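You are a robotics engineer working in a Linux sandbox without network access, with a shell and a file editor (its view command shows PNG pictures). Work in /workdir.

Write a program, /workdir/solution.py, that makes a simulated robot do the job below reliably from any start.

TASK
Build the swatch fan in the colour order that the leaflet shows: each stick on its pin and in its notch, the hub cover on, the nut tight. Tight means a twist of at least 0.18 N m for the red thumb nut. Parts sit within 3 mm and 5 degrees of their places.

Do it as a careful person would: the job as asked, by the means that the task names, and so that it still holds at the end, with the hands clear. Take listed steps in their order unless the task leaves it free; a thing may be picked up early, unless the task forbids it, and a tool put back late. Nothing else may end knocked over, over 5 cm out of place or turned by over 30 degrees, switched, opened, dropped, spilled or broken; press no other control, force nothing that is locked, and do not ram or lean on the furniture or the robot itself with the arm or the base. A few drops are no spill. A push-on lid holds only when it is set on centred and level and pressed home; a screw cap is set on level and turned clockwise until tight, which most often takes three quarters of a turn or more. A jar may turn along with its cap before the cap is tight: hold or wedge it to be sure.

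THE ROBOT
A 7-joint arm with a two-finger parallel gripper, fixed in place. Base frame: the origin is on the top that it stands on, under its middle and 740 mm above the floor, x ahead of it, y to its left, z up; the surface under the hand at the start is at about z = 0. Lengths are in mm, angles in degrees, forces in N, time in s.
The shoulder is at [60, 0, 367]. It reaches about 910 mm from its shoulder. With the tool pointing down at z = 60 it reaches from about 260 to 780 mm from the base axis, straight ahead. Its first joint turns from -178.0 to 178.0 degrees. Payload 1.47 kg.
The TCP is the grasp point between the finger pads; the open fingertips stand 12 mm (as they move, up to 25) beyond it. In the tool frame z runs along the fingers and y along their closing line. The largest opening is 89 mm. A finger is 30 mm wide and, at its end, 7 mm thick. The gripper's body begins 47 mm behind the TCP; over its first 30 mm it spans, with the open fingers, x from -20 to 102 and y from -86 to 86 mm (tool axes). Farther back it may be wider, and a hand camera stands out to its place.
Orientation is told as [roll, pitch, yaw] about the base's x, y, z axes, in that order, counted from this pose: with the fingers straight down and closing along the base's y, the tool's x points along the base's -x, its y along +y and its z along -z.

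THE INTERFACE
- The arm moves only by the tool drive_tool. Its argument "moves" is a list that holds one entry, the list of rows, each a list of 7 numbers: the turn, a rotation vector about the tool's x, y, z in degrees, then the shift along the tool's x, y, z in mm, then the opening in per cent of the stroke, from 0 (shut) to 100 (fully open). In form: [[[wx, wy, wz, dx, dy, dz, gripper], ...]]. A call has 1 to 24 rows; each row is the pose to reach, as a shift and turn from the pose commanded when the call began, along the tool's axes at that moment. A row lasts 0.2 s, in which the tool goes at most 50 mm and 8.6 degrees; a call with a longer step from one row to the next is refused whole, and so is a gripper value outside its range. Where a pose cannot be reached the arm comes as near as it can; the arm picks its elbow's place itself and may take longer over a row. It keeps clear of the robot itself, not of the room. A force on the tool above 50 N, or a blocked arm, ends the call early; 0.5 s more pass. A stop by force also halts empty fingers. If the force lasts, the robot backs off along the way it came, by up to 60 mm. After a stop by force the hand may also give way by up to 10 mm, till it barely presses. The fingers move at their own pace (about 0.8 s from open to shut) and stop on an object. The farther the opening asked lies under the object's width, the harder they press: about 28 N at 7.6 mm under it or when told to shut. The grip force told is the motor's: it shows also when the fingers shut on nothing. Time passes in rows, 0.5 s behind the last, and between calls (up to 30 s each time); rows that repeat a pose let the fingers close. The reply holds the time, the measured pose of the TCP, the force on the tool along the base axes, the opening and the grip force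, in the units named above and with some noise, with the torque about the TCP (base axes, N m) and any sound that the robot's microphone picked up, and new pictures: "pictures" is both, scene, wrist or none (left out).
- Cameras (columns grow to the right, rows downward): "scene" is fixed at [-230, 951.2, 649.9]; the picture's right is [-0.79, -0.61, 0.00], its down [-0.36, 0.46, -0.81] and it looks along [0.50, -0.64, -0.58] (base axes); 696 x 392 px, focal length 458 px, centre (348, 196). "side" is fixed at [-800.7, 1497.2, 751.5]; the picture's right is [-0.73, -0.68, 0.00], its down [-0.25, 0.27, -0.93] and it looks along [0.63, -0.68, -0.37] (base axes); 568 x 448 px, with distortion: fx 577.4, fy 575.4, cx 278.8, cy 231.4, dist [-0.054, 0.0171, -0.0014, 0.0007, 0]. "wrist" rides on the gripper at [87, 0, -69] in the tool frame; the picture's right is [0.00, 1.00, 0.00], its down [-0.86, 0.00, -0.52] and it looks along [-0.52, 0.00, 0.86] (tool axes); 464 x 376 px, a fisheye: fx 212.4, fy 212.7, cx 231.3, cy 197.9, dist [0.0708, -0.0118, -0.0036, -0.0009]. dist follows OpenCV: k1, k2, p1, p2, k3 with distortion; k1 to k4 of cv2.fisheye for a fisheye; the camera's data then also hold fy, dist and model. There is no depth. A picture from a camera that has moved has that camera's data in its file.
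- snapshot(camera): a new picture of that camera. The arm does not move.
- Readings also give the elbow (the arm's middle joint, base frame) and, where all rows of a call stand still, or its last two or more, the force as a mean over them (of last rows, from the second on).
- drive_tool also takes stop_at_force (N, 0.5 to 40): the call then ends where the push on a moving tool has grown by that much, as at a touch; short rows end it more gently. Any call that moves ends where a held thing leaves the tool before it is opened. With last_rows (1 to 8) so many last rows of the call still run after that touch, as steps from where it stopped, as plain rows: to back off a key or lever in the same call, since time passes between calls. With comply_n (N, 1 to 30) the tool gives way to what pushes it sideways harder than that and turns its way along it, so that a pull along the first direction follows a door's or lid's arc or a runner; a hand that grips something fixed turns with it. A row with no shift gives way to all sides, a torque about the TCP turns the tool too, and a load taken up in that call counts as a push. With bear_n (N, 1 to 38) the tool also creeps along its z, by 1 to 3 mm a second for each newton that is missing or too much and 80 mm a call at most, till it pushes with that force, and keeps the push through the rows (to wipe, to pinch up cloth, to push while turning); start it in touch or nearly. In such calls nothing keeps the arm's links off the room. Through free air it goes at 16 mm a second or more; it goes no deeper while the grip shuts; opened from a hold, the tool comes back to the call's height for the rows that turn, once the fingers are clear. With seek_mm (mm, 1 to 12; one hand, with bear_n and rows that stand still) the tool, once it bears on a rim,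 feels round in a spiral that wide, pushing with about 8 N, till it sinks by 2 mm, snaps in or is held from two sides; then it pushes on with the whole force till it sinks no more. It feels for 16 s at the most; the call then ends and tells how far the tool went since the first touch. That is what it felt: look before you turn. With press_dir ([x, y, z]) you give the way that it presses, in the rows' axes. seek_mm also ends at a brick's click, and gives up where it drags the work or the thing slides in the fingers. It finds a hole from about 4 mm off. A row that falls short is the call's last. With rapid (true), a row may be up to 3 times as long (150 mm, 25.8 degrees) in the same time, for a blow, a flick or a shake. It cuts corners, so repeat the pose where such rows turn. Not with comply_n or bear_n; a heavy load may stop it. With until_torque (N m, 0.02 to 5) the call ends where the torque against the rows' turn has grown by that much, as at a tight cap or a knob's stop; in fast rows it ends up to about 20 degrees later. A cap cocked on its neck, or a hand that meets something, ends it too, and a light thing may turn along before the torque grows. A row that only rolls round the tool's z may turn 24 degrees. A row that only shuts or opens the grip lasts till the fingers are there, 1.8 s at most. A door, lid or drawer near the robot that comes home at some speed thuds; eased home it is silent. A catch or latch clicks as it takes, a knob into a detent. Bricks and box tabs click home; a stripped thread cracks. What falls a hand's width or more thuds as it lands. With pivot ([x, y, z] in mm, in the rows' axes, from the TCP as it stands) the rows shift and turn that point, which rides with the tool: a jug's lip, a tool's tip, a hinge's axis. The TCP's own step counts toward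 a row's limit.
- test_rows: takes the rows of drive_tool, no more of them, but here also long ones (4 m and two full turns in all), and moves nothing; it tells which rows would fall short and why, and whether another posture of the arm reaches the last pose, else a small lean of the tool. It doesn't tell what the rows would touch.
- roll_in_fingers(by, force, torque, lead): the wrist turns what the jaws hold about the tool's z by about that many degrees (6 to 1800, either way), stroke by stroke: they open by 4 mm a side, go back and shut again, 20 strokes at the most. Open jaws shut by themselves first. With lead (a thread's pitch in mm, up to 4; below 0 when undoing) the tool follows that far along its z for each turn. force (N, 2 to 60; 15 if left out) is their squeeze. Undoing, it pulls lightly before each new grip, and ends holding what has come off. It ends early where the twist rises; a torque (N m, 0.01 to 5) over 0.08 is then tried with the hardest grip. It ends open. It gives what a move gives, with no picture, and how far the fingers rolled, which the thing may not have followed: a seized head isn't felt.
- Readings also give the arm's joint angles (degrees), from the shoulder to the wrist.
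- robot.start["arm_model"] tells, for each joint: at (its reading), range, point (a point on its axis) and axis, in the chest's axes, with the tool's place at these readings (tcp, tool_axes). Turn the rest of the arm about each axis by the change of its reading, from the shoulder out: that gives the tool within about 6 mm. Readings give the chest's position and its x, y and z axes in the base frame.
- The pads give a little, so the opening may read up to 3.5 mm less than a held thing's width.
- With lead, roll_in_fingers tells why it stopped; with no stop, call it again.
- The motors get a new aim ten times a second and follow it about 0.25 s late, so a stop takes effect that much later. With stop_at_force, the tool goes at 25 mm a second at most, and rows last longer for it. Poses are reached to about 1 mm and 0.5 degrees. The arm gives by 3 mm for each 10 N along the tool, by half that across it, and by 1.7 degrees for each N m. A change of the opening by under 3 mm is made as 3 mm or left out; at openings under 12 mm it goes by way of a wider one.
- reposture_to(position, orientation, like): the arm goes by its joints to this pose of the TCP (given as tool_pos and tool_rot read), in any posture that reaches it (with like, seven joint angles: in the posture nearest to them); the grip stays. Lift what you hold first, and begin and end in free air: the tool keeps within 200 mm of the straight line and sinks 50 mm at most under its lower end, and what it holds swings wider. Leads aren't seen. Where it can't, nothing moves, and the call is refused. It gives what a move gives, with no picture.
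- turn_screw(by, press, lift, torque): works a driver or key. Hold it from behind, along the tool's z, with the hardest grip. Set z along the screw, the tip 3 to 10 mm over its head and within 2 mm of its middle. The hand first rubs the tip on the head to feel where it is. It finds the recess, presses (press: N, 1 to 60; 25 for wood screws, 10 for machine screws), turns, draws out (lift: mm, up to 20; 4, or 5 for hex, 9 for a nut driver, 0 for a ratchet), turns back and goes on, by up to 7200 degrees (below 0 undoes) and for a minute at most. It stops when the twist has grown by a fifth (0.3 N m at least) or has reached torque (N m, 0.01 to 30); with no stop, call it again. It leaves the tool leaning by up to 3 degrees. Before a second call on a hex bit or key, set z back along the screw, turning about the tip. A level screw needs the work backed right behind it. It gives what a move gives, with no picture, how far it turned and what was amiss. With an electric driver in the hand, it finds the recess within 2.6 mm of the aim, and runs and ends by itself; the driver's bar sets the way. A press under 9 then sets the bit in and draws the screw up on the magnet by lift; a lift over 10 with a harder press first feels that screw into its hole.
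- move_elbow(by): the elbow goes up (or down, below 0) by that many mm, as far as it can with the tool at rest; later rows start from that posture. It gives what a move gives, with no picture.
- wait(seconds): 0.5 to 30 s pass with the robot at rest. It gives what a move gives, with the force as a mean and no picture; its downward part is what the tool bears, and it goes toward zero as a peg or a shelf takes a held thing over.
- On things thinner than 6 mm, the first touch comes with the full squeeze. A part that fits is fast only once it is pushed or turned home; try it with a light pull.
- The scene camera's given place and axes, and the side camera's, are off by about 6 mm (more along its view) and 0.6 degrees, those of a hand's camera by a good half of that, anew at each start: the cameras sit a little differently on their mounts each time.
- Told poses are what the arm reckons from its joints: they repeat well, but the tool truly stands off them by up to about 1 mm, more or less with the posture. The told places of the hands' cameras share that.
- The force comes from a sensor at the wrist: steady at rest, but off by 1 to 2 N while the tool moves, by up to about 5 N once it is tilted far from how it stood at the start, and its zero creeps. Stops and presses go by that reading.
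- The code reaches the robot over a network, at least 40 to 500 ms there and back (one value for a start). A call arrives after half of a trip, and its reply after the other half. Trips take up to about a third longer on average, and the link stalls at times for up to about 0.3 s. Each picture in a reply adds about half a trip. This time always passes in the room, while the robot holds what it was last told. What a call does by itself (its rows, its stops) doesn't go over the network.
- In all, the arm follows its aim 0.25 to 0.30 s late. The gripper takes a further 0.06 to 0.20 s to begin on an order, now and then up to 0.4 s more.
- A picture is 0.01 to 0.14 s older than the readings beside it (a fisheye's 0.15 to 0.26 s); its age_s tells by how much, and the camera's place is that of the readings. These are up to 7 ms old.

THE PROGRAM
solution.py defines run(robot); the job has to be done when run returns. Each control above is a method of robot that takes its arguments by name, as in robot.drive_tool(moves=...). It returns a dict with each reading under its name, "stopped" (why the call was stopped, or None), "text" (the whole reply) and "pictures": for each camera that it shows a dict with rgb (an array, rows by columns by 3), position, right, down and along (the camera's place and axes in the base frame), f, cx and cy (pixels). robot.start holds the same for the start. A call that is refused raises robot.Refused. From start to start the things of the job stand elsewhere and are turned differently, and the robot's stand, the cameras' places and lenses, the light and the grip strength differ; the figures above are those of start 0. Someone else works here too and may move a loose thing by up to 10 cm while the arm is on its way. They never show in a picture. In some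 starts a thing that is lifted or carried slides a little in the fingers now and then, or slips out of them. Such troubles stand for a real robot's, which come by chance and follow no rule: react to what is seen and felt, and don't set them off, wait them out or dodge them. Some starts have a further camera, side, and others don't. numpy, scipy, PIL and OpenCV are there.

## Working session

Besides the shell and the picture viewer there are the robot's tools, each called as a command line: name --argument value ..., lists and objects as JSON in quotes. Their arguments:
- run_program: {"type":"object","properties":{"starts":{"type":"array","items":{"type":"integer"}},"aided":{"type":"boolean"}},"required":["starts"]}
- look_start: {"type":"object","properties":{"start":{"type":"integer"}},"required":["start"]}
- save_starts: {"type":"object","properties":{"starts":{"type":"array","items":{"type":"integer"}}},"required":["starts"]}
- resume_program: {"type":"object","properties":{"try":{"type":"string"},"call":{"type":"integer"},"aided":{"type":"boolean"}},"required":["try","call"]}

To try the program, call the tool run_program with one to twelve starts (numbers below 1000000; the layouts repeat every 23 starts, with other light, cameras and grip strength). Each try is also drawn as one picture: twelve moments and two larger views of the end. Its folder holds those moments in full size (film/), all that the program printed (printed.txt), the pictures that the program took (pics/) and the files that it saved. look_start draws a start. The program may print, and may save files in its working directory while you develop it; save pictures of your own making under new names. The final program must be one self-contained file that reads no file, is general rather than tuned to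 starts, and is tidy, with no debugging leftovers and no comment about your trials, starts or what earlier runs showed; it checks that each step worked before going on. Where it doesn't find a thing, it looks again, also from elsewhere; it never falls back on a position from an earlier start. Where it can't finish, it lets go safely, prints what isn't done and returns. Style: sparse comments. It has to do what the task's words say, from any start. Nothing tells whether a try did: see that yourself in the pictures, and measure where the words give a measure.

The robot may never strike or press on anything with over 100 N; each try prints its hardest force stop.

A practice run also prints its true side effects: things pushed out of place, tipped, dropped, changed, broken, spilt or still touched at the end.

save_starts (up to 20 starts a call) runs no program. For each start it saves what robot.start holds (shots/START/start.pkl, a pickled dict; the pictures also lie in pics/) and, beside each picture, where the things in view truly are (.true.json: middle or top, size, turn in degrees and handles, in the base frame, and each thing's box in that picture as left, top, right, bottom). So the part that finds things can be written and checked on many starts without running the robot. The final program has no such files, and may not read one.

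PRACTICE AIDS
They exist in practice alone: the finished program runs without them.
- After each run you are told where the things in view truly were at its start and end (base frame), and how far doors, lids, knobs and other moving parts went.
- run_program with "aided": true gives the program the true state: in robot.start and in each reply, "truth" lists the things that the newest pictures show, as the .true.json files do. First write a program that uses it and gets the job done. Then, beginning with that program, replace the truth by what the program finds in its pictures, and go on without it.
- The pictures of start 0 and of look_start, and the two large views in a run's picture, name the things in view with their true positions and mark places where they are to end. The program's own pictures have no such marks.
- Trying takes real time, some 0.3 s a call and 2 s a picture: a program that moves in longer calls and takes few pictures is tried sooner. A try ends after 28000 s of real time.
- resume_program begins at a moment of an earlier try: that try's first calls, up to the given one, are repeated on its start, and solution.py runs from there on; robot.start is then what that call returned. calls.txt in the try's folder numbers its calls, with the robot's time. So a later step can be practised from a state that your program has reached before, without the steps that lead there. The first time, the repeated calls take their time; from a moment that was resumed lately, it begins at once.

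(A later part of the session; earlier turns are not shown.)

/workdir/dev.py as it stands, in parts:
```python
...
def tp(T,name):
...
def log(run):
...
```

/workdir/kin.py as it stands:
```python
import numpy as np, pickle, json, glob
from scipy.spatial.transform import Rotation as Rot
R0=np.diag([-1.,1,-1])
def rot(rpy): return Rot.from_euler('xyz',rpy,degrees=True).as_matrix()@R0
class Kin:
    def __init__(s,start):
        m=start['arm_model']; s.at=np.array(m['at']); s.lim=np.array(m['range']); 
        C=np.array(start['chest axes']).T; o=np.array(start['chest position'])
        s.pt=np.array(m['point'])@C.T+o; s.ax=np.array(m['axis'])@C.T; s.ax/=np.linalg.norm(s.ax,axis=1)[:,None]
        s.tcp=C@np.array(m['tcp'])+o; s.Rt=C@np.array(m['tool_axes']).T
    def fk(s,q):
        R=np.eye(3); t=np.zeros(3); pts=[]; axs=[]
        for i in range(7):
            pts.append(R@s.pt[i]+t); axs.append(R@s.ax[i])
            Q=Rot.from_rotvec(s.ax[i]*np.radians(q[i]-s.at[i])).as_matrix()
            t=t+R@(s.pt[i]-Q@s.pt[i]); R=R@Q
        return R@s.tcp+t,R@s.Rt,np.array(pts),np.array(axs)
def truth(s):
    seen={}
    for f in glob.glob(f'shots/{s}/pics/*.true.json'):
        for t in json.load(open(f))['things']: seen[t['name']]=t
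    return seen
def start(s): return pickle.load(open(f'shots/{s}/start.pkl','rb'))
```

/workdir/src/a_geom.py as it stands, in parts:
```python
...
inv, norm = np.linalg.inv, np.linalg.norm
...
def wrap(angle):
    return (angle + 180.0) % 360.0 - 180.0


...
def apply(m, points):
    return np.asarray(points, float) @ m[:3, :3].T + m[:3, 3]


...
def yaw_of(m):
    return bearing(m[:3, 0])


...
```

```bash
cd /workdir && cat src/c_edges.py src/d_arm.py
```

```text
# ---------------------------------------------------------------- measuring things by their edges

BRIGHTER, DARKER, LESS_BLUE, ANY = np.ones(3) / 3 ** 0.5, -np.ones(3) / 3 ** 0.5, -Z, np.zeros(3)
HIDDEN = np.nan


def wall(path, foot, change, place=np.eye(4)):
    """Pieces of a wall's top edge, with the thing to the left of the path.

    Where the wall faces the camera, its foot is the outline instead. `change` is the way that
    the colour goes from the thing outward.
    """
    path = apply(place, path)
    along = np.diff(path, axis=0)
    along /= norm(along, axis=1, keepdims=True)
    return [((a + b) / 2, t, np.cross(t, Z), (a[2] + b[2]) / 2 - foot, change)
            for a, b, t in zip(path, path[1:], along)]


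def arc(radius, z, count, first=0.0, last=360.0):
    return radius * heading(np.linspace(first, last, count + 1)) + z * Z


class Outline:
    """A thing's edges, as groups of short pieces."""

    def __init__(self, *groups):
        self.tops, self.along, self.outward, self.depths, self.change = map(np.array, zip(*sum(groups, [])))
        self.groups = np.repeat(np.arange(len(groups)), [len(group) for group in groups])

    def measure(self, view, camera, place, reach):
        """For each piece in sight: its point, the edge near it (pixel, normal), whether there is one, its group."""
        eye = apply(inv(place), camera[:3, 3])
        facing = ((eye - self.tops) * self.outward).sum(1) > 0
        points = self.tops - np.where(facing, self.depths, 0)[:, None] * Z
        usable = np.flatnonzero(np.isfinite(points[:, 2]))
        uv, ahead, outside = (view.project(apply(place, (points + 0.3 * d)[usable]), camera)
                              for d in (0, self.along, self.outward))
        tangent = (ahead - uv) / (norm(ahead - uv, axis=1, keepdims=True) + 1e-9)
        normal = tangent[:, ::-1] * [-1, 1]
        normal *= np.where(((outside - uv) * normal).sum(1) < 0, -1, 1)[:, None]
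        shown = view.shows(uv + 2 * normal) & view.shows(uv - 2 * normal)
        usable, uv, tangent, normal = usable[shown], uv[shown], tangent[shown], normal[shown]
        if not len(usable):
            return points[usable], uv, normal, np.zeros(0, bool), usable
        steps = np.arange(-reach - 2, reach + 2.1, 0.25)
        scan = uv[:, None] + steps[:, None] * normal[:, None]
        profile = sum(pick(view.light, scan + s * tangent[:, None], cv2.INTER_CUBIC) for s in (-1, 0, 1)) / 3
        slope = 4 * gaussian_filter1d(profile, 2.5, axis=1, order=1)
        change = self.change[usable]
        strength = np.where(change.any(1)[:, None], (slope * change[:, None]).sum(2), 0.6 * norm(slope, axis=2))
        before, peak, after = strength[:, 7:-9], strength[:, 8:-8], strength[:, 9:-7]
        least = 0.02 * norm(profile, axis=2).max(1, keepdims=True) + 1.5
        worth = peak * ((peak > before) & (peak >= after) & (peak > least) & view.shows(scan[:, 8:-8]))
        best = np.arange(len(uv)), (worth * np.exp(-(steps[8:-8] / reach) ** 2)).argmax(1)
        a, b, c = before[best], peak[best], after[best]
        offset = steps[8:-8][best[1]] + 0.25 * np.clip((a - c) / (2 * (a - 2 * b + c) - 1e-9), -1, 1)
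        return points[usable], uv + offset[:, None] * normal, normal, worth[best] > 0, self.groups[usable]

    def fit(self, views, place, spread, pivot=0 * Z, reaches=(7, 4, 3, 2, 2), mount=(0,) * 6):
        """The pose that best lays the outline on the pictures, within `spread` of `place`.

        Also gives the share of the outline that was found there, and the camera's shift on its
        mount, if `mount` leaves that free.
        """
        scale = np.r_[spread, mount, np.full(3 * len(views), 0.4 if len(views) > 1 else 0)]
        free = np.eye(len(scale))[scale > 0]

        def state(x):
            d = (x @ free) * scale
            shift = pose(d[6:9], d[9:12])
            cameras = [pose(e) @ v.pose @ shift for v, e in zip(views, d[12:].reshape(-1, 3))]
            return place @ pose(pivot + d[:3], d[3:6]) @ pose(-pivot), shift, cameras

        def misses(x):
            thing, _, cameras = state(x)
            return np.concatenate([((v.project(apply(thing, p), c) - uv) * n).sum(1)
                                   for v, c, (p, uv, n, _, _) in zip(views, cameras, edges)])

        x = np.zeros(len(free))
        for reach in reaches:
            thing, _, cameras = state(x)
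            edges = [self.measure(v, c, thing, reach) for v, c in zip(views, cameras)]
            found = np.concatenate([e[3] for e in edges])
            miss = misses(x)
            slopes = np.array([(misses(x + 0.01 * e) - miss) / 0.01 for e in np.eye(len(x))])
            step = 0 * x
            for tolerance in reach * np.array([1, 0.6, 0.4, 0.25, 0.2, 0.2]):
                weighted = slopes * found * 3 / (1 + ((miss + step @ slopes) / tolerance) ** 2)
                step = -np.linalg.solve(weighted @ slopes.T + np.eye(len(x)), weighted @ miss + x)
            x = x + step
        thing, shift, _ = state(x)
        agree, groups = found & (abs(misses(x)) < 0.8), np.concatenate([e[4] for e in edges])
        shares = [agree[groups == g].mean() for g in np.flatnonzero(np.bincount(groups) >= 6)]
        return Fit(thing, sum(shares) / max(len(shares), 2), shift)


def stand_outline():
    hub = wall(arc(51.8, HUB_TOP, 48, -20, 200), BASE_TOP, BRIGHTER)
    for first in (212, 290):
        hub += wall(arc(50, HUB_TOP + STICK_THICK, 12, first, first + 38), BASE_TOP, BRIGHTER)
    base, notches = [], []
    for a, b in (((-110, -55.2), (-40, -55.2)), ((40, -55.2), (110, -55.2)),
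                 ((124, -44), (124, 0)), ((-124, 0), (-124, -44))):
        base += wall(line((*a, BASE_TOP), (*b, BASE_TOP), 10), HIDDEN, LESS_BLUE)
    for angle in SLOTS:
        place = level((0, 0, 0), angle)
        notches += wall(line((NOTCH_IN, 5, HUB_TOP), (NOTCH_IN, -5, HUB_TOP), 3), BASE_TOP, BRIGHTER, place)
        notches += wall(line((NOTCH_OUT, -4, HUB_TOP), (NOTCH_OUT, 4, HUB_TOP), 2), BASE_TOP, BRIGHTER, place)
        for side in (-1, 1):
            ear = line((113 + 4 * side, 11.1 * side, EAR_TOP), (113 - 4 * side, 11.1 * side, EAR_TOP), 3)
            notches += wall(ear, BASE_TOP, BRIGHTER, place)
            notches += [(apply(place, (NOTCH_IN, 11.1 * side, z)), Z, side * place[:3, 1], HIDDEN, BRIGHTER)
                        for z in (16, 20, 24)]
    return Outline(hub, base, notches)


def stick_outline():
    top = STICK_THICK
    eye = wall(arc(2.5, top, 12)[::-1], top, DARKER) + wall(line((-6, 3.6, top), (-6, -3.6, top), 4), top, DARKER)
    sides, nail = [], []
    for side in (-1, 1):
        for first, last, half, count in ((-3, 7, STICK_HALF, 5), (17, 68, 5.5, 17)):
            path = line((first, side * STICK_HALF, top), (last, side * half, top), count)
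            sides += wall(path[::-side], HIDDEN, DARKER)
        xs = np.arange(89.0, 121.1, 2.0)
        nail += wall(np.c_[xs, side * (nail_half(xs) + 0.15), 0 * xs + 1.2][::-side], 1.2, ANY)
    return Outline(eye, sides, nail)


def cover_outline():
    rim = [wall(arc(COVER_RADIUS, 3, 20, first, first + 120), 3, ANY) for first in (60, 180, 300)]
    return Outline(*rim, wall(arc(3.5, COVER_HEIGHT, 10)[::-1], COVER_HEIGHT, DARKER))


def nut_outline():
    return Outline(wall(arc(NUT_RADIUS, NUT_HEIGHT - 0.6, 30), 0.6, ANY),
                   wall(arc(3, NUT_HEIGHT, 10)[::-1], NUT_HEIGHT, DARKER))


Fit = collections.namedtuple("Fit", "place share shift")
STAND_EDGES = stand_outline()
# ---------------------------------------------------------------- the arm

def unwound(tool, joints, limit):
    """The tool's pose, turned so that the last of these joints comes within the limit."""
    return tool @ pose(turn=(np.clip(joints[6], -limit, limit) - joints[6]) * Z)


class Chain:
    """The arm's joints, as robot.start describes them."""

    def __init__(self, start):
        model = start["arm_model"]
        chest, tool = pose(start["chest position"]), pose(model["tcp"])
        chest[:3, :3] = Rotation.from_matrix(np.array(start["chest axes"]).T).as_matrix()
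        tool[:3, :3] = Rotation.from_matrix(np.array(model["tool_axes"]).T).as_matrix()
        self.tool, self.zero = chest @ tool, np.array(model["at"])
        self.points, self.axes = apply(chest, model["point"]), model["axis"] @ chest[:3, :3].T
        self.axes /= norm(self.axes, axis=1, keepdims=True)
        low, high = np.array(model["range"]).T
        self.low, self.high = np.maximum(low + 4, EASY_POSTURES[0]), np.minimum(high - 4, EASY_POSTURES[1])
        self.foot = self.points[0] * [1, 1, 0]

    def forward(self, joints):
        """The tool's pose, and how it moves for each joint's turn in radians."""
        m, points, axes = np.eye(4), [], []
        for point, axis, angle in zip(self.points, self.axes, joints - self.zero):
            points.append(apply(m, point))
            axes.append(m[:3, :3] @ axis)
            step = pose(turn=axis * angle)
            step[:3, 3] = point - step[:3, :3] @ point
            m = m @ step
        tool = m @ self.tool
        return tool, np.vstack([np.cross(axes, tool[:3, 3] - points).T / 300, np.transpose(axes)])

    def guess(self, goal):
        azimuth = self.azimuth(apply(goal, -247 * Z))
        return np.array([azimuth, 30, 0, 120, 0, 30, wrap(180 + azimuth - yaw_of(goal @ DOWN))])

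    def solve(self, goal):
        """Joints for this pose with the arm as nearly in an upright plane as it can be, or None."""
        joints = self.guess(goal)
        for count in range(40):
            joints = np.clip(joints, self.low, self.high)
            tool, slopes = self.forward(joints)
            error = np.r_[(goal - tool)[:3, 3] / 300, np.radians(turn_of(goal @ inv(tool)))]
            if count > 12 and norm(error) < 1e-3:
                return joints
            stiff = np.array([0, 0, 1e-3, 0, 1e-4, 0, 0]) * (count < 12)
            free = np.ones(7)
            for _ in range(3):
                a = slopes * free
                step = np.linalg.solve(a.T @ a + np.diag(stiff + 1e-5), a.T @ error - stiff * np.radians(joints) * free)
                free[(joints <= self.low) & (step < 0) | (joints >= self.high) & (step > 0)] = 0
            step = np.degrees(step) * free
            joints = joints + step * min(1, 20 / (abs(step).max() + 1e-9))
        return None

    def azimuth(self, at):
        return bearing(at - self.foot)

    def radius(self, at):
        return norm((at - self.foot)[:2])

    def leans(self, goal, pivot, along=None):
        """The pose tipped more and more about `pivot`, the way that helps the arm reach it."""
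        out = heading(self.azimuth(pivot)) * (1 if self.radius(pivot) > 400 else -1)
        if along is not None:
            out = along * np.copysign(1, along @ out)
        return [pose(pivot, lean * np.cross(out, Z)) @ pose(-pivot) @ goal for lean in np.arange(0, 45, 2.5)]

    def nearest(self, goal):
        """The pose with the least lean and turn added that bring it within reach."""
        for tipped in self.leans(unwound(goal, self.guess(goal), 165), goal[:3, 3]):
            if self.solve(tipped) is not None:
                return tipped
        raise Trouble("a place is out of reach")


def hand_hull(opening):
    """Points on the outside of the hand, and of what it may hold when shut, in the tool frame."""
    half, tip = max(opening, 2 * BOSS_RADIUS) / 2, fingertip(opening)
    fingers = [box((-15, 15), (-y, y), (z,)) for y, z in ((half + 7, tip), (half + 16, tip - 25), (half + 26, tip - 48))]
    return np.vstack(fingers + [
        box((-20, 20, 60, 102), np.linspace(-half - 42, half + 42, 7), (-47, -77)), ring(40, -80),
        box((-70, 0, 70), (-70, 0, 70), (-150, -200, -250)),
        box(() if opening else (-78, -50, 50), (0,), (tip,)).reshape(-1, 3)])


class Arm:
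    def __init__(self, robot):
        self.robot, self.chain = robot, Chain(robot.start)
        self.opening = robot.start["width"]
        self.mount = np.eye(4)
        self.leaflet = None
        self.note(robot.start)

    def note(self, reply):
        self.reply, self.tool, self.width = reply, tool_pose(reply), reply["width"]
        self.joints = np.array(reply["joint angles"], float)

    def view(self, picture):
        view = View(picture)
        view.pose = view.told @ self.mount
        return view.without([apply(self.tool, body) for body in hand_bodies(self.width)])

    def look(self):
        self.drive([np.zeros(6)] * 2, pictures="wrist")
        return self.view(self.reply["pictures"]["wrist"])

    def drive(self, steps, **options):
        rows = [[*map(float, step), min(100.0, self.opening / MM_PER_CENT)] for step in steps]
        self.note(self.robot.drive_tool(moves=[rows], **options))

    def grip(self, opening):
        self.opening = opening
        self.drive([np.zeros(6)] * 3)

    def move(self, goal, pace=30.0, **options):
        """Go straight toward the pose, ending on a short row, which lands best. True if it got there."""
        step = inv(self.tool) @ goal
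        turn, shift = turn_of(step), step[:3, 3]
        count = int(min(22, np.ceil(max(norm(shift) / pace, norm(turn) / 6, 1))))
        shares = list(np.arange(1, count + 1) / count)
        if norm(shift) / count > 5:
            shares.insert(-1, 1 - 3 / norm(shift))
        self.drive([share * np.r_[turn, shift] for share in shares], **options)
        distance, angle = apart(self.tool, goal)
        return distance < 2.5 and angle < 2 and not self.reply["stopped"]

    def go(self, goal, **options):
        step = inv(self.tool) @ goal
        way = [self.tool @ pose(share * step[:3, 3], share * turn_of(step)) for share in np.linspace(0.2, 1, 9)]
        if not all(self.is_clear(tool, 6) for tool in way):
            raise Trouble("there is no room for the hand")
        if not self.move(goal, **options):
            raise Trouble("the hand was held up on its way")

    def rise(self, height):
        """Go straight up to this height, leaning on the way where the reach asks for it."""
        if height - self.tool[2, 3] > 30 and self.tool[2, 3] < CARRY - 10:
            self.move(lifted(self.tool, 20), pace=10)
        if height - self.tool[2, 3] > 3:
            self.move(self.chain.nearest(at_height(unwound(self.tool, self.joints, 150), height)))

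    def is_clear(self, tool, margin=30.0, opening=None):
        """Whether the hand keeps off the leaflet, and off the robot's own plate and post."""
        points = apply(tool, hand_hull(self.opening if opening is None else opening))
        hit = ((points > PLATE[0] - margin / 3) & (points < PLATE[1] + margin / 3)).all(1)
        hit |= norm(points[:, :2] - POST, axis=1) < 35 + margin
        if self.leaflet is not None:
            x, y, z = apply(inv(self.leaflet), points).T
            hit |= ((abs(x) < 210 + margin) & (y > z * np.tan(np.radians(LEAFLET_LEAN)) - margin)
                    & (y < 195 + margin) & (z < LEAFLET_TOP + margin))
        return not hit.any()

    def lowest(self, tool):
        return apply(tool, hand_hull(self.opening))[:, 2].min()

    def route(self, goal):
        """Postures that lead to the pose through free air, over a higher way if need be, or None."""
        end = self.chain.solve(goal)
        floor = min(self.lowest(self.tool) - 12, self.lowest(goal) - 12,
                    LEAFLET_TOP + 15 if self.leaflet is None else CARRY)
        for height in (0, 150, 200, 270, 360):
            stops = [self.joints]
            for m in (self.tool, goal):
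                if m[2, 3] < height - 20:
                    stops.append(self.chain.solve(self.chain.nearest(at_height(m, height))))
            stops.append(end)
            ways = np.vstack([np.linspace(a, b, 20)[1:] for a, b in zip(stops, stops[1:])])
            tools = [self.chain.forward(joints)[0] for joints in ways]
            if all(self.lowest(tool) > floor and self.is_clear(tool, min(30, apart(tool, self.tool)[0] / 2))
                   for tool in tools):
                return stops[1:]
        return None

    def reposture(self, joints):
        goal = self.chain.forward(joints)[0]
        turn = Rotation.from_matrix((goal @ DOWN)[:3, :3]).as_euler("xyz", degrees=True)
        self.note(self.robot.reposture_to(position=goal[:3, 3].tolist(), orientation=turn.tolist(), like=joints.tolist()))
        if apart(self.tool, goal)[0] > 8:
            raise Trouble("the arm was held up on its way")

    def travel(self, goal):
        """Go by the joints to a pose in free air; it is leaned into reach and raised clear if need be."""
        goals = (self.chain.nearest(lifted(goal, lift)) for lift in (0, 25, 50, 100, 160, 230))
        goal = next(filter(self.is_clear, goals), None)
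        for height in () if goal is None else (0, MIDWAY, 240, HIGH):
            self.rise(height)
            stops = self.route(goal)
            with contextlib.suppress(self.robot.Refused):
                for stop in stops or ():
                    turns = abs(stop - self.joints)
                    parts = int((turns.max() if height else turns[0]) // 70) + 1
                    for joints in np.linspace(self.joints, stop, parts + 1)[1:]:
                        self.reposture(joints)
                if stops:
                    return
        raise Trouble("there is no free way for the hand")
```

```bash
cd /workdir && sed -n 1,330p src/e_job.py
```

```text
# ---------------------------------------------------------------- the parts

class Part:
    """A loose thing: how it looks, how it is held, and where it was last seen."""
    place = home = seat = colour = None
    slack = 2.5
    play, settled = (3.0, 0.7, 2.5, 1.5, 4.0, 0.7), (3.0, 3.0, 1.0, 0.5, 0.5, 3.0)

    def spot(self, view, near, span):
        """Its pose, if the picture shows it beyond doubt."""
        best = Fit(None, 0.68, None)
        for z in self.levels:
            for score, place in self.pattern.search(view, z, near, span)[:3]:
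                if score < self.least_score or norm((place - view.pose)[:3, 3]) > 370:
                    continue
                if self.colour and colour_of(view, place) != self.colour:
                    continue
                fit = self.edges.fit([view], place, self.spread, self.hold)
                best = fit if fit.share > best.share else best
            if best.share > 0.88:
                break
        return best.place


class Stick(Part):
    edges, bodies = stick_outline(), staticmethod(stick_bodies)
    hold, tips, width, release = np.array([43.0, 0, 2]), -5.5, 11.0, 17.0
    levels, least_score, spread = (RAIL_TOP, 2.0, HUB_TOP + 2), 0.7, (3, 3, 3, 1.5, 3, 3)
    slack = 1.9

    def __init__(self, colour):
        self.name, self.colour, self.pattern = f"{colour} stick", colour, stick_pattern(colour)


class Cover(Part):
    name, pattern, edges, bodies = "hub cover", cover_pattern(), cover_outline(), staticmethod(cover_bodies)
    hold, tips, width, release = 10 * Z, 5.5, 2 * BOSS_RADIUS, 40.0
    levels, least_score, spread = (TRAY_FLOOR, HUB_TOP + STICK_THICK), 0.4, (4, 4, 4, 2, 2, 0)
    seat = level((HUB_TOP + STICK_THICK) * Z, -90)


class Nut(Part):
    name, pattern, edges, bodies = "thumb nut", nut_pattern(), nut_outline(), staticmethod(nut_bodies)
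    hold, tips, width, release = 8 * Z, 3.0, 2 * NUT_RADIUS, 35.0
    levels, least_score, spread = (TRAY_FLOOR, BASE_TOP, STUD_TOP - LEAD_IN), 0.55, (3, 3, 4, 1, 1, 0)
    seat = pose((STUD_TOP - LEAD_IN) * Z)


def likeliest(hits, alike):
    """The places of these (score, place) hits, those that most others bear out first, none twice."""
    support = [sum(score for score, other in hits if alike(place, other)) for _, place in hits]
    ranked = []
    for i in np.lexsort(([-score for score, _ in hits], np.negative(support))):
        if not any(alike(hits[i][1], other) for _, other in ranked):
            ranked.append((support[i], hits[i][1]))
    return ranked


def same_place(a, b):
    return norm((a - b)[:2, 3]) < 45 and abs(wrap(yaw_of(a) - yaw_of(b))) < 15


def same_rack(a, b):
    along, across, _ = abs((inv(a) @ b)[:3, 3])
    return along < 25 and across < 150 and abs(wrap(yaw_of(a) - yaw_of(b))) < 12


# ---------------------------------------------------------------- the job

class Job:
    def __init__(self, robot):
        self.robot, self.arm = robot, Arm(robot)
        self.azimuth, self.radius = self.arm.chain.azimuth, self.arm.chain.radius
        self.cover, self.nut = Cover(), Nut()
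        self.parts = [*map(Stick, COLOURS), self.cover, self.nut]
        self.stand, self.trays = None, []
        self.in_hand = self.held = None
        self.seated, self.tight, self.failures = [], False, collections.Counter()
        self.views = [self.arm.view(p) if name == "wrist" else View(p) for name, p in robot.start["pictures"].items()]

    # ---- looking

    def look(self):
        view = self.arm.look()
        return view if self.arm.leaflet is None else view.without(leaflet_bodies(self.arm.leaflet))

    def look_from(self, at, height, yaw):
        self.arm.travel(hand_at((at[0], at[1], height), yaw))
        return self.look()

    def glance_round(self):
        """New pictures from the fixed cameras."""
        for name in self.robot.start["pictures"]:
            if name != "wrist":
                self.views.append(View(self.robot.snapshot(camera=name)["pictures"][name]))

    def far_and_wide(self, pattern, look_at):
        """Find a big thing from high up: where the pictures hint at it, then all round."""
        arm, tried = self.arm, []
        facing = self.azimuth(arm.tool[:3, 3])
        for azimuth in sorted(range(-120, 101, 44), key=lambda azimuth: abs(azimuth - facing)):
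            hits = [(score - 0.5, place) for view in self.views for score, place in pattern.search(view)[:2] if score > 0.55]
            for _, place in likeliest(hits, same_place)[:2]:
                if self.radius(place[:3, 3]) < 780 and not any(same_place(place, old) for old in tried):
                    tried.append(place)
                    found = look_at(place)
                    if found is not None:
                        return found
            self.glance_round()
            self.views.append(self.look_from(arm.chain.foot + 380 * heading(azimuth), HIGH, azimuth + 25))
        return None

    def spot_stand(self, view, near, span=160):
        """The stand's pose in this picture, or None."""
        spread = (3, 3, 1.5, 0.2, 0.2, 2) if self.stand is not None else (5, 5, 6, 0.6, 0.6, 3)

        def fit_at(place):
            built = [body for part in self.seated for body in part.bodies(place @ part.seat)]
            return STAND_EDGES.fit([view.without(built)], level((*place[:2, 3], 0), yaw_of(place)), spread)

        best = fit_at(near)
        if best.share < 0.7:
            pattern = COVERED_STAND if self.cover in self.seated else STAND
            for _, place in pattern.search(view, 0, near[:3, 3], span)[:4]:
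                for turn in (0, 18, -18):
                    best = max(best, fit_at(place @ level(0 * Z, turn)), key=lambda fit: fit.share)
        return fit_at(best.place).place if best.share > 0.55 else None

    def find_stand(self):
        def look_at(place):
            at = place[:3, 3]
            self.views.append(self.look_from(at, HIGH, self.azimuth(at) + 300))
            return self.spot_stand(self.views[-1], place, 250)

        stand = self.far_and_wide(COVERED_STAND if self.cover in self.seated else STAND, look_at)
        if stand is None:
            raise Trouble("the stand was not found")
        return stand

    def read_leaflet(self):
        """The colour order, once two pictures agree on it."""
        arm, readings = self.arm, []

        def look_at(leaflet, spot):
            try:
                arm.travel(leaflet @ hand_at(spot, 90))
            except Trouble:
                return None
            view = arm.look()
            for score, place in LEAFLET.search(view, 0, apply(leaflet, LEAFLET.eye), 150)[:1]:
                if score > 0.8:
                    arm.leaflet = place
                    readings.append(read_order(view, place))
                    return place
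            return None

        if self.far_and_wide(LEAFLET, lambda place: look_at(place, (110, 20, HIGH))) is None:
            raise Trouble("the leaflet was not found")
        for spot in ((134, 10, 200), (134, 15, 160), (95, 10, 180), (170, 10, 180), (134, 40, 240), (134, -20, 130)):
            look_at(arm.leaflet, spot)
            if readings[-1] and readings.count(readings[-1]) > 1:
                return readings[-1]
        raise Trouble("the leaflet could not be read")

    def calibrate(self, stand):
        """Measure how the hand's camera sits, from pictures of the stand taken round it."""
        arm = self.arm
        for _ in range(3):
            at, views = stand[:3, 3], []
            for height, turn in ((130, 60), (130, 180), (130, 300), (260, 300), (260, 120)):
                views.append(self.look_from(at, height, self.azimuth(at) + turn))
            places = [self.spot_stand(view, stand) for view in views]
            places = [place for place in places if place is not None]
            stand = places[-1] if places else self.find_stand()
            fit = STAND_EDGES.fit(views, level((*stand[:2, 3], 0), yaw_of(stand)), (10, 10, 0.7, 0.15, 0.15, 5),
                                  reaches=(12, 9, 6, 4, 3, 2, 2), mount=(4, 4, 4, 0.5, 0.5, 0.5))
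            if len(places) > 3 and all(apart(p, stand)[0] < 22 for p in places) and fit.share > 0.65:
                arm.mount, self.stand = fit.shift, fit.place
                self.views += views
                for view in self.views:
                    view.pose = view.told @ fit.shift if view.fisheye else view.told
                return
        raise Trouble("the stand could not be measured")

    def take_stock(self, view, parts):
        for part in parts:
            if part.place is None:
                part.place = part.spot(view, apply(view.pose, 170 * Z), 300)

    def hunches(self, parts):
        """Where several pictures hint at these parts."""
        leaflet = leaflet_bodies(self.arm.leaflet)
        views, sticks, others = [view.without(leaflet) for view in self.views[-10:]], [], []
        for part, view in itertools.product(parts, views):
            for score, place in part.pattern.search(view, part.levels[0], count=8)[:2]:
                if part.colour and score > 0.68 and colour_of(view, place) == part.colour:
                    sticks.append((score, place))
                elif not part.colour and score > 0.7:
                    others.append((score, place))
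        ranked = likeliest(sticks, same_rack)[:4] + likeliest(others, same_place)[:4]
        return [place for support, place in sorted(ranked, key=lambda hunch: -hunch[0])
                if support > 1.3 and self.radius(place[:3, 3]) < 850]

    def search_at(self, at, yaw, parts):
        try:
            self.views.append(self.look_from(at, MIDWAY, yaw))
        except Trouble:
            return
        self.take_stock(self.views[-1], parts)

    def search(self, parts, last=None):
        """Look for these parts: by hunch, then over all the places where work goes on."""
        def missing():
            return [part for part in parts if part.place is None]

        for sweep in range(2):
            for place in self.hunches(missing()):
                if missing():
                    self.search_at(apply(place, 70 * X), yaw_of(place) + 180 * sweep, missing())
            hub = self.stand[:3, 3]
            spots = [hub] + [m[:3, 3] for m in self.trays] + [(m[:3, 3] + hub) / 2 for m in self.trays]
            spots += list(apply(self.stand, ring(170, 0, 4)))
            for at in ([] if last is None else [last[:3, 3]]) + spots:
                if missing():
                    self.search_at(at, self.azimuth(at) + 180 - 140 * sweep, missing())
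            if not missing():
                return
            self.glance_round()
        raise Trouble("not found: " + ", ".join(part.name for part in missing()))

    def survey(self):
        """Find everything, and give the sticks their seats in the leaflet's order."""
        self.arm.rise(HIGH)
        stand = self.find_stand()
        for turn in (180, 60):
            self.views.append(self.look_from(stand[:3, 3], HIGH, self.azimuth(stand[:3, 3]) + turn))
        order = self.read_leaflet()
        sticks = self.parts[:-2] = sorted(self.parts[:-2], key=lambda stick: order.index(stick.colour))
        for k, stick in enumerate(sticks):
            stick.seat = slot(k)
        self.calibrate(stand)
        self.search(sticks)
        for stick in sticks:
            rack = [other.place for other in sticks if same_rack(stick.place, other.place)]
            middle = np.mean([place[:3, 3] for place in rack], 0)
            if len(rack) == 5 and norm(middle - stick.place[:3, 3]) < 10:
                self.trays.append(level((*middle[:2], 0), yaw_of(stick.place)) @ pose(13 * X))
        for view in self.views[:-6:-1]:
            self.take_stock(view, [self.cover, self.nut])

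    # ---- picking

    def obstacles(self):
        """Points on what stands low on the table and could be in the fingers' way."""
        points = [apply(self.stand, np.vstack([arc(125, 0, 80, 0, 180), line((-125, -56, 0), (125, -56, 0), 50)]))]
        for tray in self.trays:
            points.append(apply(tray, np.vstack([frame(TRAY_LONG - 4, TRAY_WIDE - 4, 0, 60), line((-4, -82, 0), (-4, 82, 0), 40)])))
        return np.vstack(points)

    def grip_pose(self, part, yaw, shift):
        """The tool's pose for taking the part, leaning no more than it must; None if there is none."""
        arm, hold = self.arm, apply(part.place, part.hold)
        tip = fingertip(part.width)
        upright = hand_at(hold + shift * heading(yaw) + (part.tips - part.hold[2] + tip) * Z, yaw)
        for grip in arm.chain.leans(upright, hold, None if part.colour else heading(yaw)):
            dip = apply(upright, tip * Z)[2] - apply(grip, box((-15, 15), (0,), (tip,)))[:, 2].min()
            grip = lifted(grip, max(0, dip - 1.5))
            poses = grip, lifted(grip, 25)
            if all(arm.is_clear(m, 20, part.release) for m in poses) and all(arm.chain.solve(m) is not None for m in poses):
                return grip
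        return None

    def grips(self, part):
        """Ways to take the part, as (yaw, shift along the fingers' width), the best first."""
        if part.colour:
            return [(yaw_of(part.place), 0.0)]
        at, ways = part.place[:3, 3], []
        for turn in range(-180, 180, 15):
            yaw = self.azimuth(at) + turn + (20 if self.radius(at) > 480 else 180)
            merits = []
            for shift in (0, -4, 4, -8, 8):
                x, y, _ = abs(apply(inv(level(at, yaw) @ pose(shift * X)), self.obstacles())).T
                room = np.maximum(x - 15, y - part.release / 2 - 7).min()
                merits.append((30 * min(room, 3.5) - 3 * abs(shift) - abs(turn) / 6, yaw, shift))
            ways.append(max(merits))
        usable = []
        for merit, yaw, shift in sorted(ways, reverse=True):
            grip = self.grip_pose(part, yaw, shift) if len(usable) < 6 else None
            if grip is not None:
                usable.append((merit - tilt_of(grip @ DOWN), yaw, shift))
        if not usable:
            raise Trouble(f"the {part.name} is out of reach")
        return [(yaw, shift) for _, yaw, shift in sorted(usable, reverse=True)]

    def close_in(self, part, choice):
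        """Bring the camera over the part and see it there. Gives the picture and the way to grip."""
        for _ in range(4):
            if part.place is None:
                self.search([part])
            was, ways = part.place, self.grips(part)
            yaw, shift = ways[choice % len(ways)]
            hold = apply(was, part.hold)
            over = hold + 57 * heading(yaw)
            if self.radius(over) > 240 and self.arm.is_clear(hand_at(over + 25 * Z, yaw), opening=part.release):
                view = self.look_from(over, max(OVER, hold[2] + 65), yaw)
            else:
                view = self.look_from(hold, CARRY + 20, yaw)
            part.place = part.spot(view, apply(was, part.pattern.eye), 150)
            if part.place is None:
                self.search([part], was)
            elif norm((part.place - was)[:2, 3]) < 12 and abs(wrap(yaw_of(part.place) - yaw_of(was))) < 10:
                return view, yaw, shift
        raise Trouble(f"the {part.name} did not stay where it was seen")

    def pick(self, part, choice):
        arm = self.arm
        first, yaw, shift = self.close_in(part, choice)
        on_stand = part.colour and part.place[2, 3] > HUB_TOP - 3
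        arm.opening = part.release + (8 if part.colour and not on_stand else 0)
        grip = self.grip_pose(part, yaw, shift)
        if grip is None:
            raise Trouble(f"the {part.name} is out of reach")
        arm.go(lifted(grip, 24))
        fit = part.edges.fit([first, arm.look()], part.place, part.spread, part.hold)
        if fit.share < 0.62:
            raise Trouble(f"the {part.name} is not where it was")
        was, part.place = (level(apply(m, part.hold), yaw_of(m) if part.colour else 0) for m in (part.place, fit.place))
        grip, part.place = part.place @ inv(was) @ grip, fit.place
        if not arm.move(grip, pace=2.5, stop_at_force=3):
            arm.move(lifted(arm.tool, 1.2))
```

```bash
cd /workdir && sed -n 330,620p src/e_job.py; cat tail.py quick.py dev.py resume.py
```

```text
            arm.move(lifted(arm.tool, 1.2))
            if arm.tool[2, 3] - grip[2, 3] > (8 if part.colour else 4):
                raise Trouble(f"the fingers met something beside the {part.name}")
        arm.grip(0)
        if abs(arm.width - part.width + 0.5) > 3.5:
            raise Trouble(f"the fingers missed the {part.name}")
        if not part.colour:
            part.place = part.place @ level(0 * Z, yaw - yaw_of(part.place))
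        part.home = part.place if part.home is None else part.home
        self.in_hand, self.held = part, inv(arm.tool) @ part.place
        self.held[1, 3] -= apply(self.held, part.hold)[1]
        arm.rise(max(CARRY, arm.tool[2, 3] + 40))

    # ---- carrying and placing

    def holding(self, part):
        return self.held is not None and abs(self.arm.width - part.width + 0.5) < 4.5 and self.arm.opening == 0

    def size_up(self, part):
        """Measure the held part and the stand in one picture. Gives how far either had shifted."""
        arm, view = self.arm, self.look()
        if not self.holding(part):
            raise Trouble(f"the {part.name} has left the fingers")
        was = arm.tool @ self.held
        best = part.edges.fit([view], was, part.play, part.hold)
        if best.share < 0.8:
            for along, down in itertools.product((0, -4, 4, -8, 8, -13, 13), (0, -5)):
                fit = part.edges.fit([view], was @ pose((along, 0, down)), part.play, part.hold)
                best = fit if fit.share > best.share + 0.05 else best
        now = best.place if best.share > 0.55 else was
        self.held = inv(arm.tool) @ now
        stand = self.spot_stand(view.without(part.bodies(now)), self.stand)
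        if stand is None:
            return np.inf
        shifted, self.stand = max(apart(now, was)[0], *apart(stand, self.stand)), stand
        return shifted

    def aim(self, seat):
        """The tool's pose that brings the held part level onto this seat of the stand."""
        return self.stand @ seat @ inv(self.held)

    def bring_over(self, part, seat, gap):
        """Carry the held part to just above its seat, and make sure of both there."""
        arm = self.arm
        for attempt in range(4):
            over = self.aim(seat)
            over[:3, 3] = self.stand[:3, 3] + max(CARRY + 60 * attempt, over[2, 3] + gap + 15) * Z
            arm.travel(over)
            if self.size_up(part) < 25:
                for _ in range(3):
                    arm.go(lifted(self.aim(seat), gap))
                    shifted = self.size_up(part)
                    if shifted < 3:
                        return
                    if shifted > 25:
                        break
                arm.rise(CARRY)
        raise Trouble("the stand is not to be seen")

    def lower(self, place, start, force=3):
        """Feel the held part down to this pose from `start` above it. Gives the height at which it stopped."""
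        arm, goal = self.arm, place @ inv(self.held)
        arm.go(lifted(goal, start))
        arm.move(lifted(goal, -3), pace=1.6, stop_at_force=force)
        return arm.tool[2, 3] - goal[2, 3]

    def slip_on(self, part, seat):
        """Bring the part's hole over the stud and down it, feeling round if it lands on the stud's end."""
        arm, entered = self.arm, at_height(seat, STUD_TOP - LEAD_IN)
        self.bring_over(part, entered, LEAD_IN + 7)
        if self.lower(self.stand @ entered, LEAD_IN + 4) > LEAD_IN / 2:
            arm.drive([np.zeros(6)] * 2, bear_n=6, seek_mm=4, press_dir=(-arm.tool[2, :3]).tolist())
            depth = (self.stand @ entered)[2, 3] - (arm.tool @ self.held)[2, 3]
            if depth < -LEAD_IN / 2:
                raise Trouble(f"the {part.name} missed the stud")
            self.held = inv(arm.tool) @ lifted(self.stand @ entered, -depth)

    def let_go(self, part):
        arm = self.arm
        part.place, self.held = arm.tool @ self.held, None
        arm.grip(part.release)
        arm.move(arm.tool @ pose(-30 * Z), pace=10)

    def put_back(self, part):
        """Set the held part down where it was first taken from."""
        self.arm.travel(at_height(part.home @ inv(self.held), CARRY))
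        self.lower(part.home, 15)
        self.let_go(part)
        self.arm.rise(CARRY)

    def put_stick(self, stick):
        """Lower the stick onto its pin. Further attempts aim beside it, and the fourth lets it settle by itself."""
        attempt = self.failures[stick] % 4
        self.bring_over(stick, stick.seat, 12)
        if self.lower(self.stand @ stick.seat @ pose((0, -1, 1, 0)[attempt] * X), 8) > 3 and attempt < 3:
            raise Trouble(f"the {stick.name} would not go down")

    def put_cover(self):
        self.slip_on(self.cover, self.cover.seat)
        self.lower(self.stand @ self.cover.seat, 8, force=5)

    def put_nut(self):
        facing = self.azimuth(self.stand[:3, 3]) + 180 - yaw_of(self.stand)
        self.slip_on(self.nut, level(0 * Z, facing))

    def install(self, part):
        if self.held is None:
            self.pick(part, self.failures[part])
        if part.colour:
            self.put_stick(part)
        elif part is self.cover:
            self.put_cover()
        else:
            self.put_nut()
        self.let_go(part)
        if not self.confirm(part):
            raise Trouble(f"the {part.name} is not in its seat")
        self.seated.append(part)
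        self.arm.rise(CARRY)

    def take_off_cover(self):
        self.cover.place = self.stand @ self.cover.seat
        self.seated.remove(self.cover)
        self.pick(self.cover, 0)
        self.put_back(self.cover)

    # ---- the nut

    def take_nut(self):
        self.arm.grip(0)
        if abs(self.arm.width - self.nut.width) > 3:
            raise Trouble("the fingers missed the nut")

    def twist_holds(self):
        """Turn the nut in small steps, reading the twist at rest. True if it stands what counts as tight."""
        arm, twists = self.arm, [0.0]
        if arm.joints[6] > 0:
            arm.drive([np.r_[turn * Z, 0, 0, 0] for turn in np.linspace(-12, -60, 5)])
        self.take_nut()
        while len(twists) < 22 and min(twists[-2:]) < TWIST:
            arm.drive([np.r_[(2 if twists[-1] < TWIST else 0) * Z, 0, 0, 0]] * 3)
            twists.append(arm.reply["moment"][2])
        arm.grip(self.nut.release)
        return sorted(twists)[-2] > TIGHT + 0.02

    def tighten(self):
        """Run the nut down its thread with an upright hand and pull it tight."""
        arm, nut = self.arm, self.nut
        yaw = self.azimuth(self.stand[:3, 3]) + 270
        arm.opening = nut.release
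        arm.travel(hand_at(apply(self.stand, CARRY * Z), yaw))
        for _ in range(2):
            if not self.find_in(self.look(), nut):
                raise Trouble("the stand is not to be seen")
            arm.go(hand_at(apply(self.stand, (STUD_TOP + 42) * Z), yaw))
        if not arm.move(hand_at(apply(self.stand, (BOSS_TOP + 7 + fingertip(nut.width)) * Z), yaw), pace=3, stop_at_force=3):
            raise Trouble("the fingers met something beside the nut")
        self.take_nut()
        for _ in range(6):
            arm.note(self.robot.roll_in_fingers(by=1080, lead=PITCH / 2, torque=TWIST))
            arm.opening = arm.width
            if arm.reply["stopped"] and self.twist_holds():
                break
        else:
            raise Trouble("the nut does not take the thread")
        arm.move(lifted(arm.tool, 30), pace=10)
        nut.seat = pose(BOSS_TOP * Z)
        try:
            self.tight = self.confirm(nut)
        finally:
            nut.seat = Nut.seat
        if not self.tight:
            raise Trouble("the nut has stuck above the cover")

    # ---- checking

    def find_in(self, view, part=None):
        """Take the stand's pose from this picture, in which the part may be on its seat."""
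        stand = self.spot_stand(view.without(part.bodies(self.stand @ part.seat) if part else []), self.stand)
        self.stand = self.stand if stand is None else stand
        return stand is not None

    def sits(self, part, view):
        """Whether the picture shows the part in its seat."""
        seat = self.stand @ part.seat
        if part is self.nut:
            return nut_height(view, self.stand) < seat[2, 3] + 2.6
        others = [other for other in self.seated if other is not part and part.colour]
        view = view.without([body for other in others for body in other.bodies(self.stand @ other.seat)])
        fit = part.edges.fit([view], seat, part.settled if part in self.seated else part.spread, part.hold)
        off = inv(seat) @ fit.place
        return fit.share > 0.6 and norm(off[:2, 3]) < part.slack and abs(off[2, 3]) < 2.6 and norm(turn_of(off)) < 3.5

    def seen_seated(self, part):
        """Look at the part's seat from close by, and from other sides if need be."""
        for turn in (0, 70, -70):
            seat = self.stand @ part.seat
            yaw = turn + (yaw_of(seat) if part.colour else self.azimuth(seat[:3, 3]) + 150)
            at = apply(seat, part.hold)
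            view = self.look_from(at + (20 if part.colour else 0) * heading(yaw), at[2] + 55, yaw)
            if self.find_in(view, part) and self.sits(part, view):
                return True
        return False

    def confirm(self, part):
        """Whether the part that was just let go is in its seat."""
        view = self.look()
        return self.find_in(view, part) and self.sits(part, view) or self.seen_seated(part)

    def inspect(self):
        """Look over all that is built, and strike off what has left its seat."""
        view = self.look_from(apply(self.stand, -20 * Y), CARRY + 30, yaw_of(self.stand) - 90)
        if not self.find_in(view):
            self.stand = self.find_stand()
        free = [self.nut] if self.nut in self.seated else self.seated
        for part in [part for part in free if not self.sits(part, view)]:
            if not self.seen_seated(part):
                self.seated.remove(part)
                part.place = self.stand @ part.seat

    # ---- the whole

    def next_part(self):
        return next((part for part in self.parts if part not in self.seated), None)

    def step(self, part):
        if part is None:
            self.tighten()
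        elif part.colour and self.cover in self.seated:
            self.take_off_cover()
        else:
            self.install(part)
        if self.next_part() in (self.cover, self.nut):
            self.inspect()

    def recover(self, part):
        """Get clear after a step that failed. The part is kept if it is still held well."""
        arm = self.arm
        if self.held is None or not self.holding(part):
            self.held = None
            if arm.opening < part.release:
                arm.grip(part.release)
        arm.rise(CARRY)
        if self.held is None and self.seated:
            self.inspect()
        elif self.held is not None and self.failures[part] % 4 == 0:
            self.put_back(part)

    def build(self):
        self.survey()
        while self.next_part() or not self.tight:
            part = self.next_part()
            try:
                self.step(part)
            except (Trouble, self.robot.Refused):
                self.failures[part] += 1
                if self.failures[part] > 11:
                    raise
                with contextlib.suppress(Trouble, self.robot.Refused):
                    self.recover(part or self.nut)

    def leave(self):
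        """Set down what is still held and take the hand away."""
        if self.held is not None:
            try:
                self.put_back(self.in_hand)
            except (Trouble, self.robot.Refused):
                self.arm.move(at_height(self.arm.tool, 20), pace=5, stop_at_force=3)
                self.let_go(self.in_hand)
        self.arm.rise(MIDWAY + 60)

    def not_done(self):
        missing = [f"the {part.name} is not in place" for part in self.parts if part not in self.seated]
        return missing + ([] if self.tight else ["the nut is not tight"])


def run(robot):
    job = Job(robot)
    try:
        job.build()
        print("The fan is built and the nut is tight.")
    except (Trouble, robot.Refused) as trouble:
        print(f"Stopped because {trouble}. Not done: {'; '.join(job.not_done())}.")
    with contextlib.suppress(Trouble, robot.Refused):
        job.leave()
# ---- development tracing
import pickle as _pk, time as _tm, os as _os, sys as _sys
_LOG=[]; _F=[None]; _J=[None]
def _six(m): return None if m is None else np.round(np.r_[m[:3,3],turn_of(m)],1).tolist()
def _say(*a):
    if _F[0] is None: _F[0]=open('trace.txt','w')
    j=_J[0]; print('%6.1f c%d p%d'%(j.arm.reply['t'] if j else 0,_N[0],len(_LOG)-1),*a,file=_F[0],flush=True)
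_N=[0]
def _wrap(cls,name,show):
    f=getattr(cls,name)
    def g(self,*a,**k):
        try: r=f(self,*a,**k)
        except Exception as e:
            if not getattr(e,'_seen',0): e._seen=1; _say('!!',name,type(e).__name__,str(e)[:300],_six(_J[0].arm.tool@DOWN),_J[0].arm.joints.tolist(),[_six(x@DOWN) for x in a if isinstance(x,np.ndarray) and x.shape==(4,4)]); print('!! t=%s %s: %s'%(_J[0].arm.reply['t'],name,str(e)[:110]))
            raise
        s=show(self,r,*a,**k)
        if s is not None: _say(name,s)
        return r
    setattr(cls,name,g)
def _look(arm,v):
    j=_J[0]; _LOG.append((_sys._getframe(3).f_code.co_name,{k:x for k,x in arm.reply.items()},arm.mount,j.stand,j.held))
    with open('log.pkl','ab') as f: _pk.dump(_LOG[-1],f)
    _LOG[-1]=None
_last=[None]
def _fit(o,r,views,place,*a,**k):
    _last[0]=r
    if o is STAND_EDGES: _last.append(r.share)
    if _sys._getframe(2).f_code.co_name in ('pick','size_up','sits','calibrate') and r.share>0.45: return '%s %.2f %s'%(_sys._getframe(2).f_code.co_name,r.share,_six(inv(place)@r.place))+(' mount %s'%_six(r.shift) if 'mount' in k else '')
def _note(arm,r,reply):
    _N[0]+=1
    if not _J[0]: return None
    extra=[l for l in reply['text'].split('\n') if l and not l.startswith(('t:','tool_','contact_f','mean f','moment','width','grasp_f','joint','elbow','chest','stopped','truth','pictures'))]
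    st=(reply.get('stopped') or '').replace('the force on the tool changed by as much as was asked','touch').split('; the commanded')[0]
    if extra or (st and 'touch' not in st): return 'STOP %s F=%s M=%s %s'%(st[:200],reply['contact_force'],reply['moment'],' | '.join(extra)[:300])
_wrap(Arm,'look',_look); _wrap(Outline,'fit',_fit); _wrap(Arm,'note',_note)
_wrap(Arm,'move',lambda a,r,g,**k: None if r or _sys._getframe(2).f_code.co_name=='lower' else 'SHORT %s %s'%(_six(inv(g)@a.tool),np.round(a.joints).tolist()))
_wrap(Arm,'grip',lambda a,r,o:'%s -> %s G=%s F=%s'%(o,a.width,a.reply['grasp_force'],a.reply['contact_force']))
_wrap(Arm,'travel',lambda a,r,g:'%s lean %.0f %s'%(np.round(a.tool[:3,3]).tolist(),tilt_of(a.tool@DOWN),np.round(a.joints).astype(int).tolist()))
_wrap(Part,'spot',lambda p,r,*a: None if r is None and _sys._getframe(2).f_code.co_name=='take_stock' else '%s %s'%(p.name,_six(r)))
_wrap(Job,'spot_stand',lambda j,r,*a:'%s %.2f'%(_six(r),_last[-1]))
_wrap(Job,'hunches',lambda j,r,*a:[_six(x) for x in r])
_wrap(Job,'read_leaflet',lambda j,r:'%s %s'%(r,_six(j.arm.leaflet)))
_wrap(Job,'lower',lambda j,r,*a,**k:'%.1f F=%s'%(r,j.arm.reply['contact_force']))
_wrap(Job,'sits',lambda j,r,p,*a:'%s %s'%(p.name,r))
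def _snap(j,name):
    st={k:v for k,v in j.__dict__.items() if k in('stand','trays','held','tight','threaded')}
    st.update(parts=[(p.name,p.place,p.home,p.seat) for p in j.parts],seated=[p.name for p in j.seated],mount=j.arm.mount,leaflet=j.arm.leaflet,opening=j.arm.opening,start={k:v for k,v in j.robot.start.items() if k!='pictures'})
    _pk.dump(st,open('state_%s.pkl'%name.replace(' ','_'),'wb')); return '===== '+name
_wrap(Job,'twist_holds',lambda j,r:'%s'%r)
_wrap(Arm,'drive',lambda a,r,*x,**k:'twist %s'%a.reply['moment'] if _sys._getframe(2).f_code.co_name=='twist_holds' else None)
_wrap(Job,'inspect',lambda j,r:'%d seated'%len(j.seated))
_wrap(Job,'tighten',lambda j,r:_snap(j,'tight'))
_wrap(Job,'step',lambda j,r,p:None)
_wrap(Job,'recover',lambda j,r,p:'done')
_wrap(Job,'put_back',lambda j,r,p:'done')
_wrap(Job,'pick',lambda j,r,p,c:'%s held %s'%(p.name,_six(DOWN@j.held)))
_wrap(Job,'install',lambda j,r,p,*a:_snap(j,p.name))
_wrap(Job,'survey',lambda j,r:_snap(j,'survey'))
_init=Job.__init__
def _new(self,robot):
    _init(self,robot); _J[0]=self
Job.__init__=_new
_run=run
def run(robot):
    class R:
        def __getattr__(s,k): return getattr(robot,k)
        def roll_in_fingers(s,**k):
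            r=robot.roll_in_fingers(**dict(k,by=100)); _say('rolled',r['joint angles']); _J[0].tight=True; raise Trouble('quick end')
    _run(R())
import sys,time,pickle,json,glob,os
GAMMA=float(os.environ.get('GAMMA',2.2))
exec(''.join(open('/workdir/src/'+f).read() for f in ('a_geom.py','b_view.py','c_edges.py','d_arm.py')))
from kin import start,truth
import vis
np.set_printoptions(precision=2,suppress=True,linewidth=170)
def tp(T,name):
    t=T.get(name)
    if t is None: return None
    m=level([*t['centre'][:2],0],t['yaw'])
    if 'stand' in name: return m@pose([0,-34.5,0])
    if 'leaflet' in name: return m@pose([0,-97.2,0])
    if 'stick' in name: return m@pose([-57,0,0])
    if 'tray' in name: return m@pose(turn=90*Z)
    return m
CAM=np.eye(4); CAM[:3,:3]=Rotation.from_matrix(np.array([[0,1,0],[-.857,0,-.515],[-.515,0,.857]]).T).as_matrix(); CAM[:3,3]=(87,0,-69)
def lv(f,width=88.8,mount=np.eye(4)):
    v=View(vis.load(f[:-4] if f.endswith('.png') else f))
    if v.fisheye:
        v.pose=v.told@mount; v.tool=v.told@inv(CAM)
        v=v.without([apply(v.tool,b) for b in hand_bodies(width)])
    return v
def six(m): return np.r_[m[:3,3],turn_of(m)]
def overlay(v,items,scale=3,crop=None,mask=True):
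    im=v.rgb.copy()
    if mask: im[v.mask==0]=im[v.mask==0]*0.7+np.array([0,0,60])
    im=cv2.resize(im.clip(0,255).astype(np.uint8),None,fx=scale,fy=scale,interpolation=cv2.INTER_CUBIC)
    P=lambda uv:tuple(int(round(((c+.5)*scale-.5)*8)) for c in uv)
    for o,place in items:
        p,uv,n,ok,_=o.measure(v,v.pose,place,2)
        for a,b,k in zip(v.project(apply(place,p)),uv,ok):
            if k: cv2.line(im,P(a),P(b),(255,0,255),1,cv2.LINE_AA,3)
            cv2.circle(im,P(a),9,(0,255,0) if k else (255,0,0),-1,cv2.LINE_AA,3)
    if crop is not None:
        c,w,h=crop; u,vv=(v.project(np.array(c,float))*scale).astype(int); w*=scale;h*=scale
        im=np.pad(im,((h,h),(w,w),(0,0)))[max(0,vv+h-h//2):vv+h+h//2,max(0,u+w-w//2):u+w+w//2]
    return im
def sheet(ims,cols,name='/workdir/m0.png'):
    h=max(i.shape[0] for i in ims); w=max(i.shape[1] for i in ims)
    W=np.zeros((h*((len(ims)+cols-1)//cols),w*cols,3),np.uint8)
    for k,i in enumerate(ims): W[k//cols*h:k//cols*h+i.shape[0],k%cols*w:k%cols*w+i.shape[1]]=i
    cv2.imwrite(name,W[...,::-1])
def logviews(run):
    out=[]
    for tag,r,mount in pickle.load(open(glob.glob(f'/workdir/runs/{run}_*')[0]+'/log.pkl','rb')):
        v=View(r['pictures']['wrist']); v.pose=v.told@mount; v.tool=tool_pose(r); v.width=r['width']; v.tag=tag
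        v=v.without([apply(v.tool,b) for b in hand_bodies(r['width'])]); v.truth={t['name']:t for t in r.get('truth') or []}
        out.append(v)
    return out

STICKS={c:stick_pattern(c) for c in COLOURS}; COVER=cover_pattern(); NUT=nut_pattern()
STICK_EDGES=stick_outline(); COVER_EDGES=cover_outline(); NUT_EDGES=nut_outline()
def mk(st,k):
    v=View(st['pictures'][k])
    if k=='wrist': v=v.without([apply(tool_pose(st),b) for b in hand_bodies(st['width'])])
    return v
def log(run):
    d=glob.glob(f"/workdir/runs/{run}"+("" if "_" in run else "_*"))[0]; out=[]
    with open(d+'/log.pkl','rb') as f:
        while True:
            try: tag,r,mount,stand,held=pickle.load(f)
            except EOFError: break
            v=View(r['pictures']['wrist']); v.pose=v.told@mount; v.tool=tool_pose(r); v.width=r['width']; v.tag=tag
            v=v.without([apply(v.tool,b) for b in hand_bodies(r['width'])]); v.truth={t['name']:t for t in r.get('truth') or []}
            v.stand,v.held,v.reply=stand,held,r
            out.append(v)
    return out
def _restore(robot,path):
    st=_pk.load(open(path,'rb'))
    robot.start['arm_model']=st['start']['arm_model']
    robot.start['pictures']={k:robot.snapshot(camera=k)['pictures'][k] for k in ('scene',)}
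    j=Job(robot); by={p.name:p for p in j.parts}
    j.stand,j.trays,j.held=st['stand'],st['trays'],st['held']
    if 'places' in st:
        for p,m in zip(j.parts,st['places']): p.place=m
        for i,s in st['seats'].items(): j.parts[i].seat=s; j.seated.append(j.parts[i])
    else:
        j.parts=[by[n] for n,*_ in st['parts']]; j.seated=[by[n] for n in st['seated']]
        for n,a,b,c in st['parts']: by[n].place,by[n].home,by[n].seat=a,b,c
    j.arm.mount,j.arm.leaflet,j.arm.opening=st['mount'],st['leaflet'],st['opening']
    j.survey=lambda:None
    return j
def _tr(j,name):
    for t in j.arm.reply.get('truth') or []:
        if name in t['name']: return t['centre'],t.get('yaw'),t.get('tilt')
```

```bash
cd /workdir && cat > t9.py <<'E'
from dev import *
import sys
L=log(sys.argv[1]); name=sys.argv[2]
last=None
for i,v in enumerate(L):
    T=v.truth
    k=[n for n in T if name in n]
    s=[n for n in T if 'stand' in n]
    if k and s:
        t=T[k[0]]; S=tp(T,s[0]); c=apply(inv(S),t['centre'])
        cur=(np.round(c,1).tolist(),round(wrap(t['yaw']-yaw_of(S)),1),t.get('tilt'),np.round(S[:2,3],1).tolist(),round(yaw_of(S),1))
        if cur!=last: print(i,v.reply['t'],v.tag,cur, np.round(v.tool[:3,3]))
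        last=cur
E
python t9.py 022_start8 "red st" | head -50; echo; python t9.py 022_start11 "red st" | head -50
```

```text
(no output)
```

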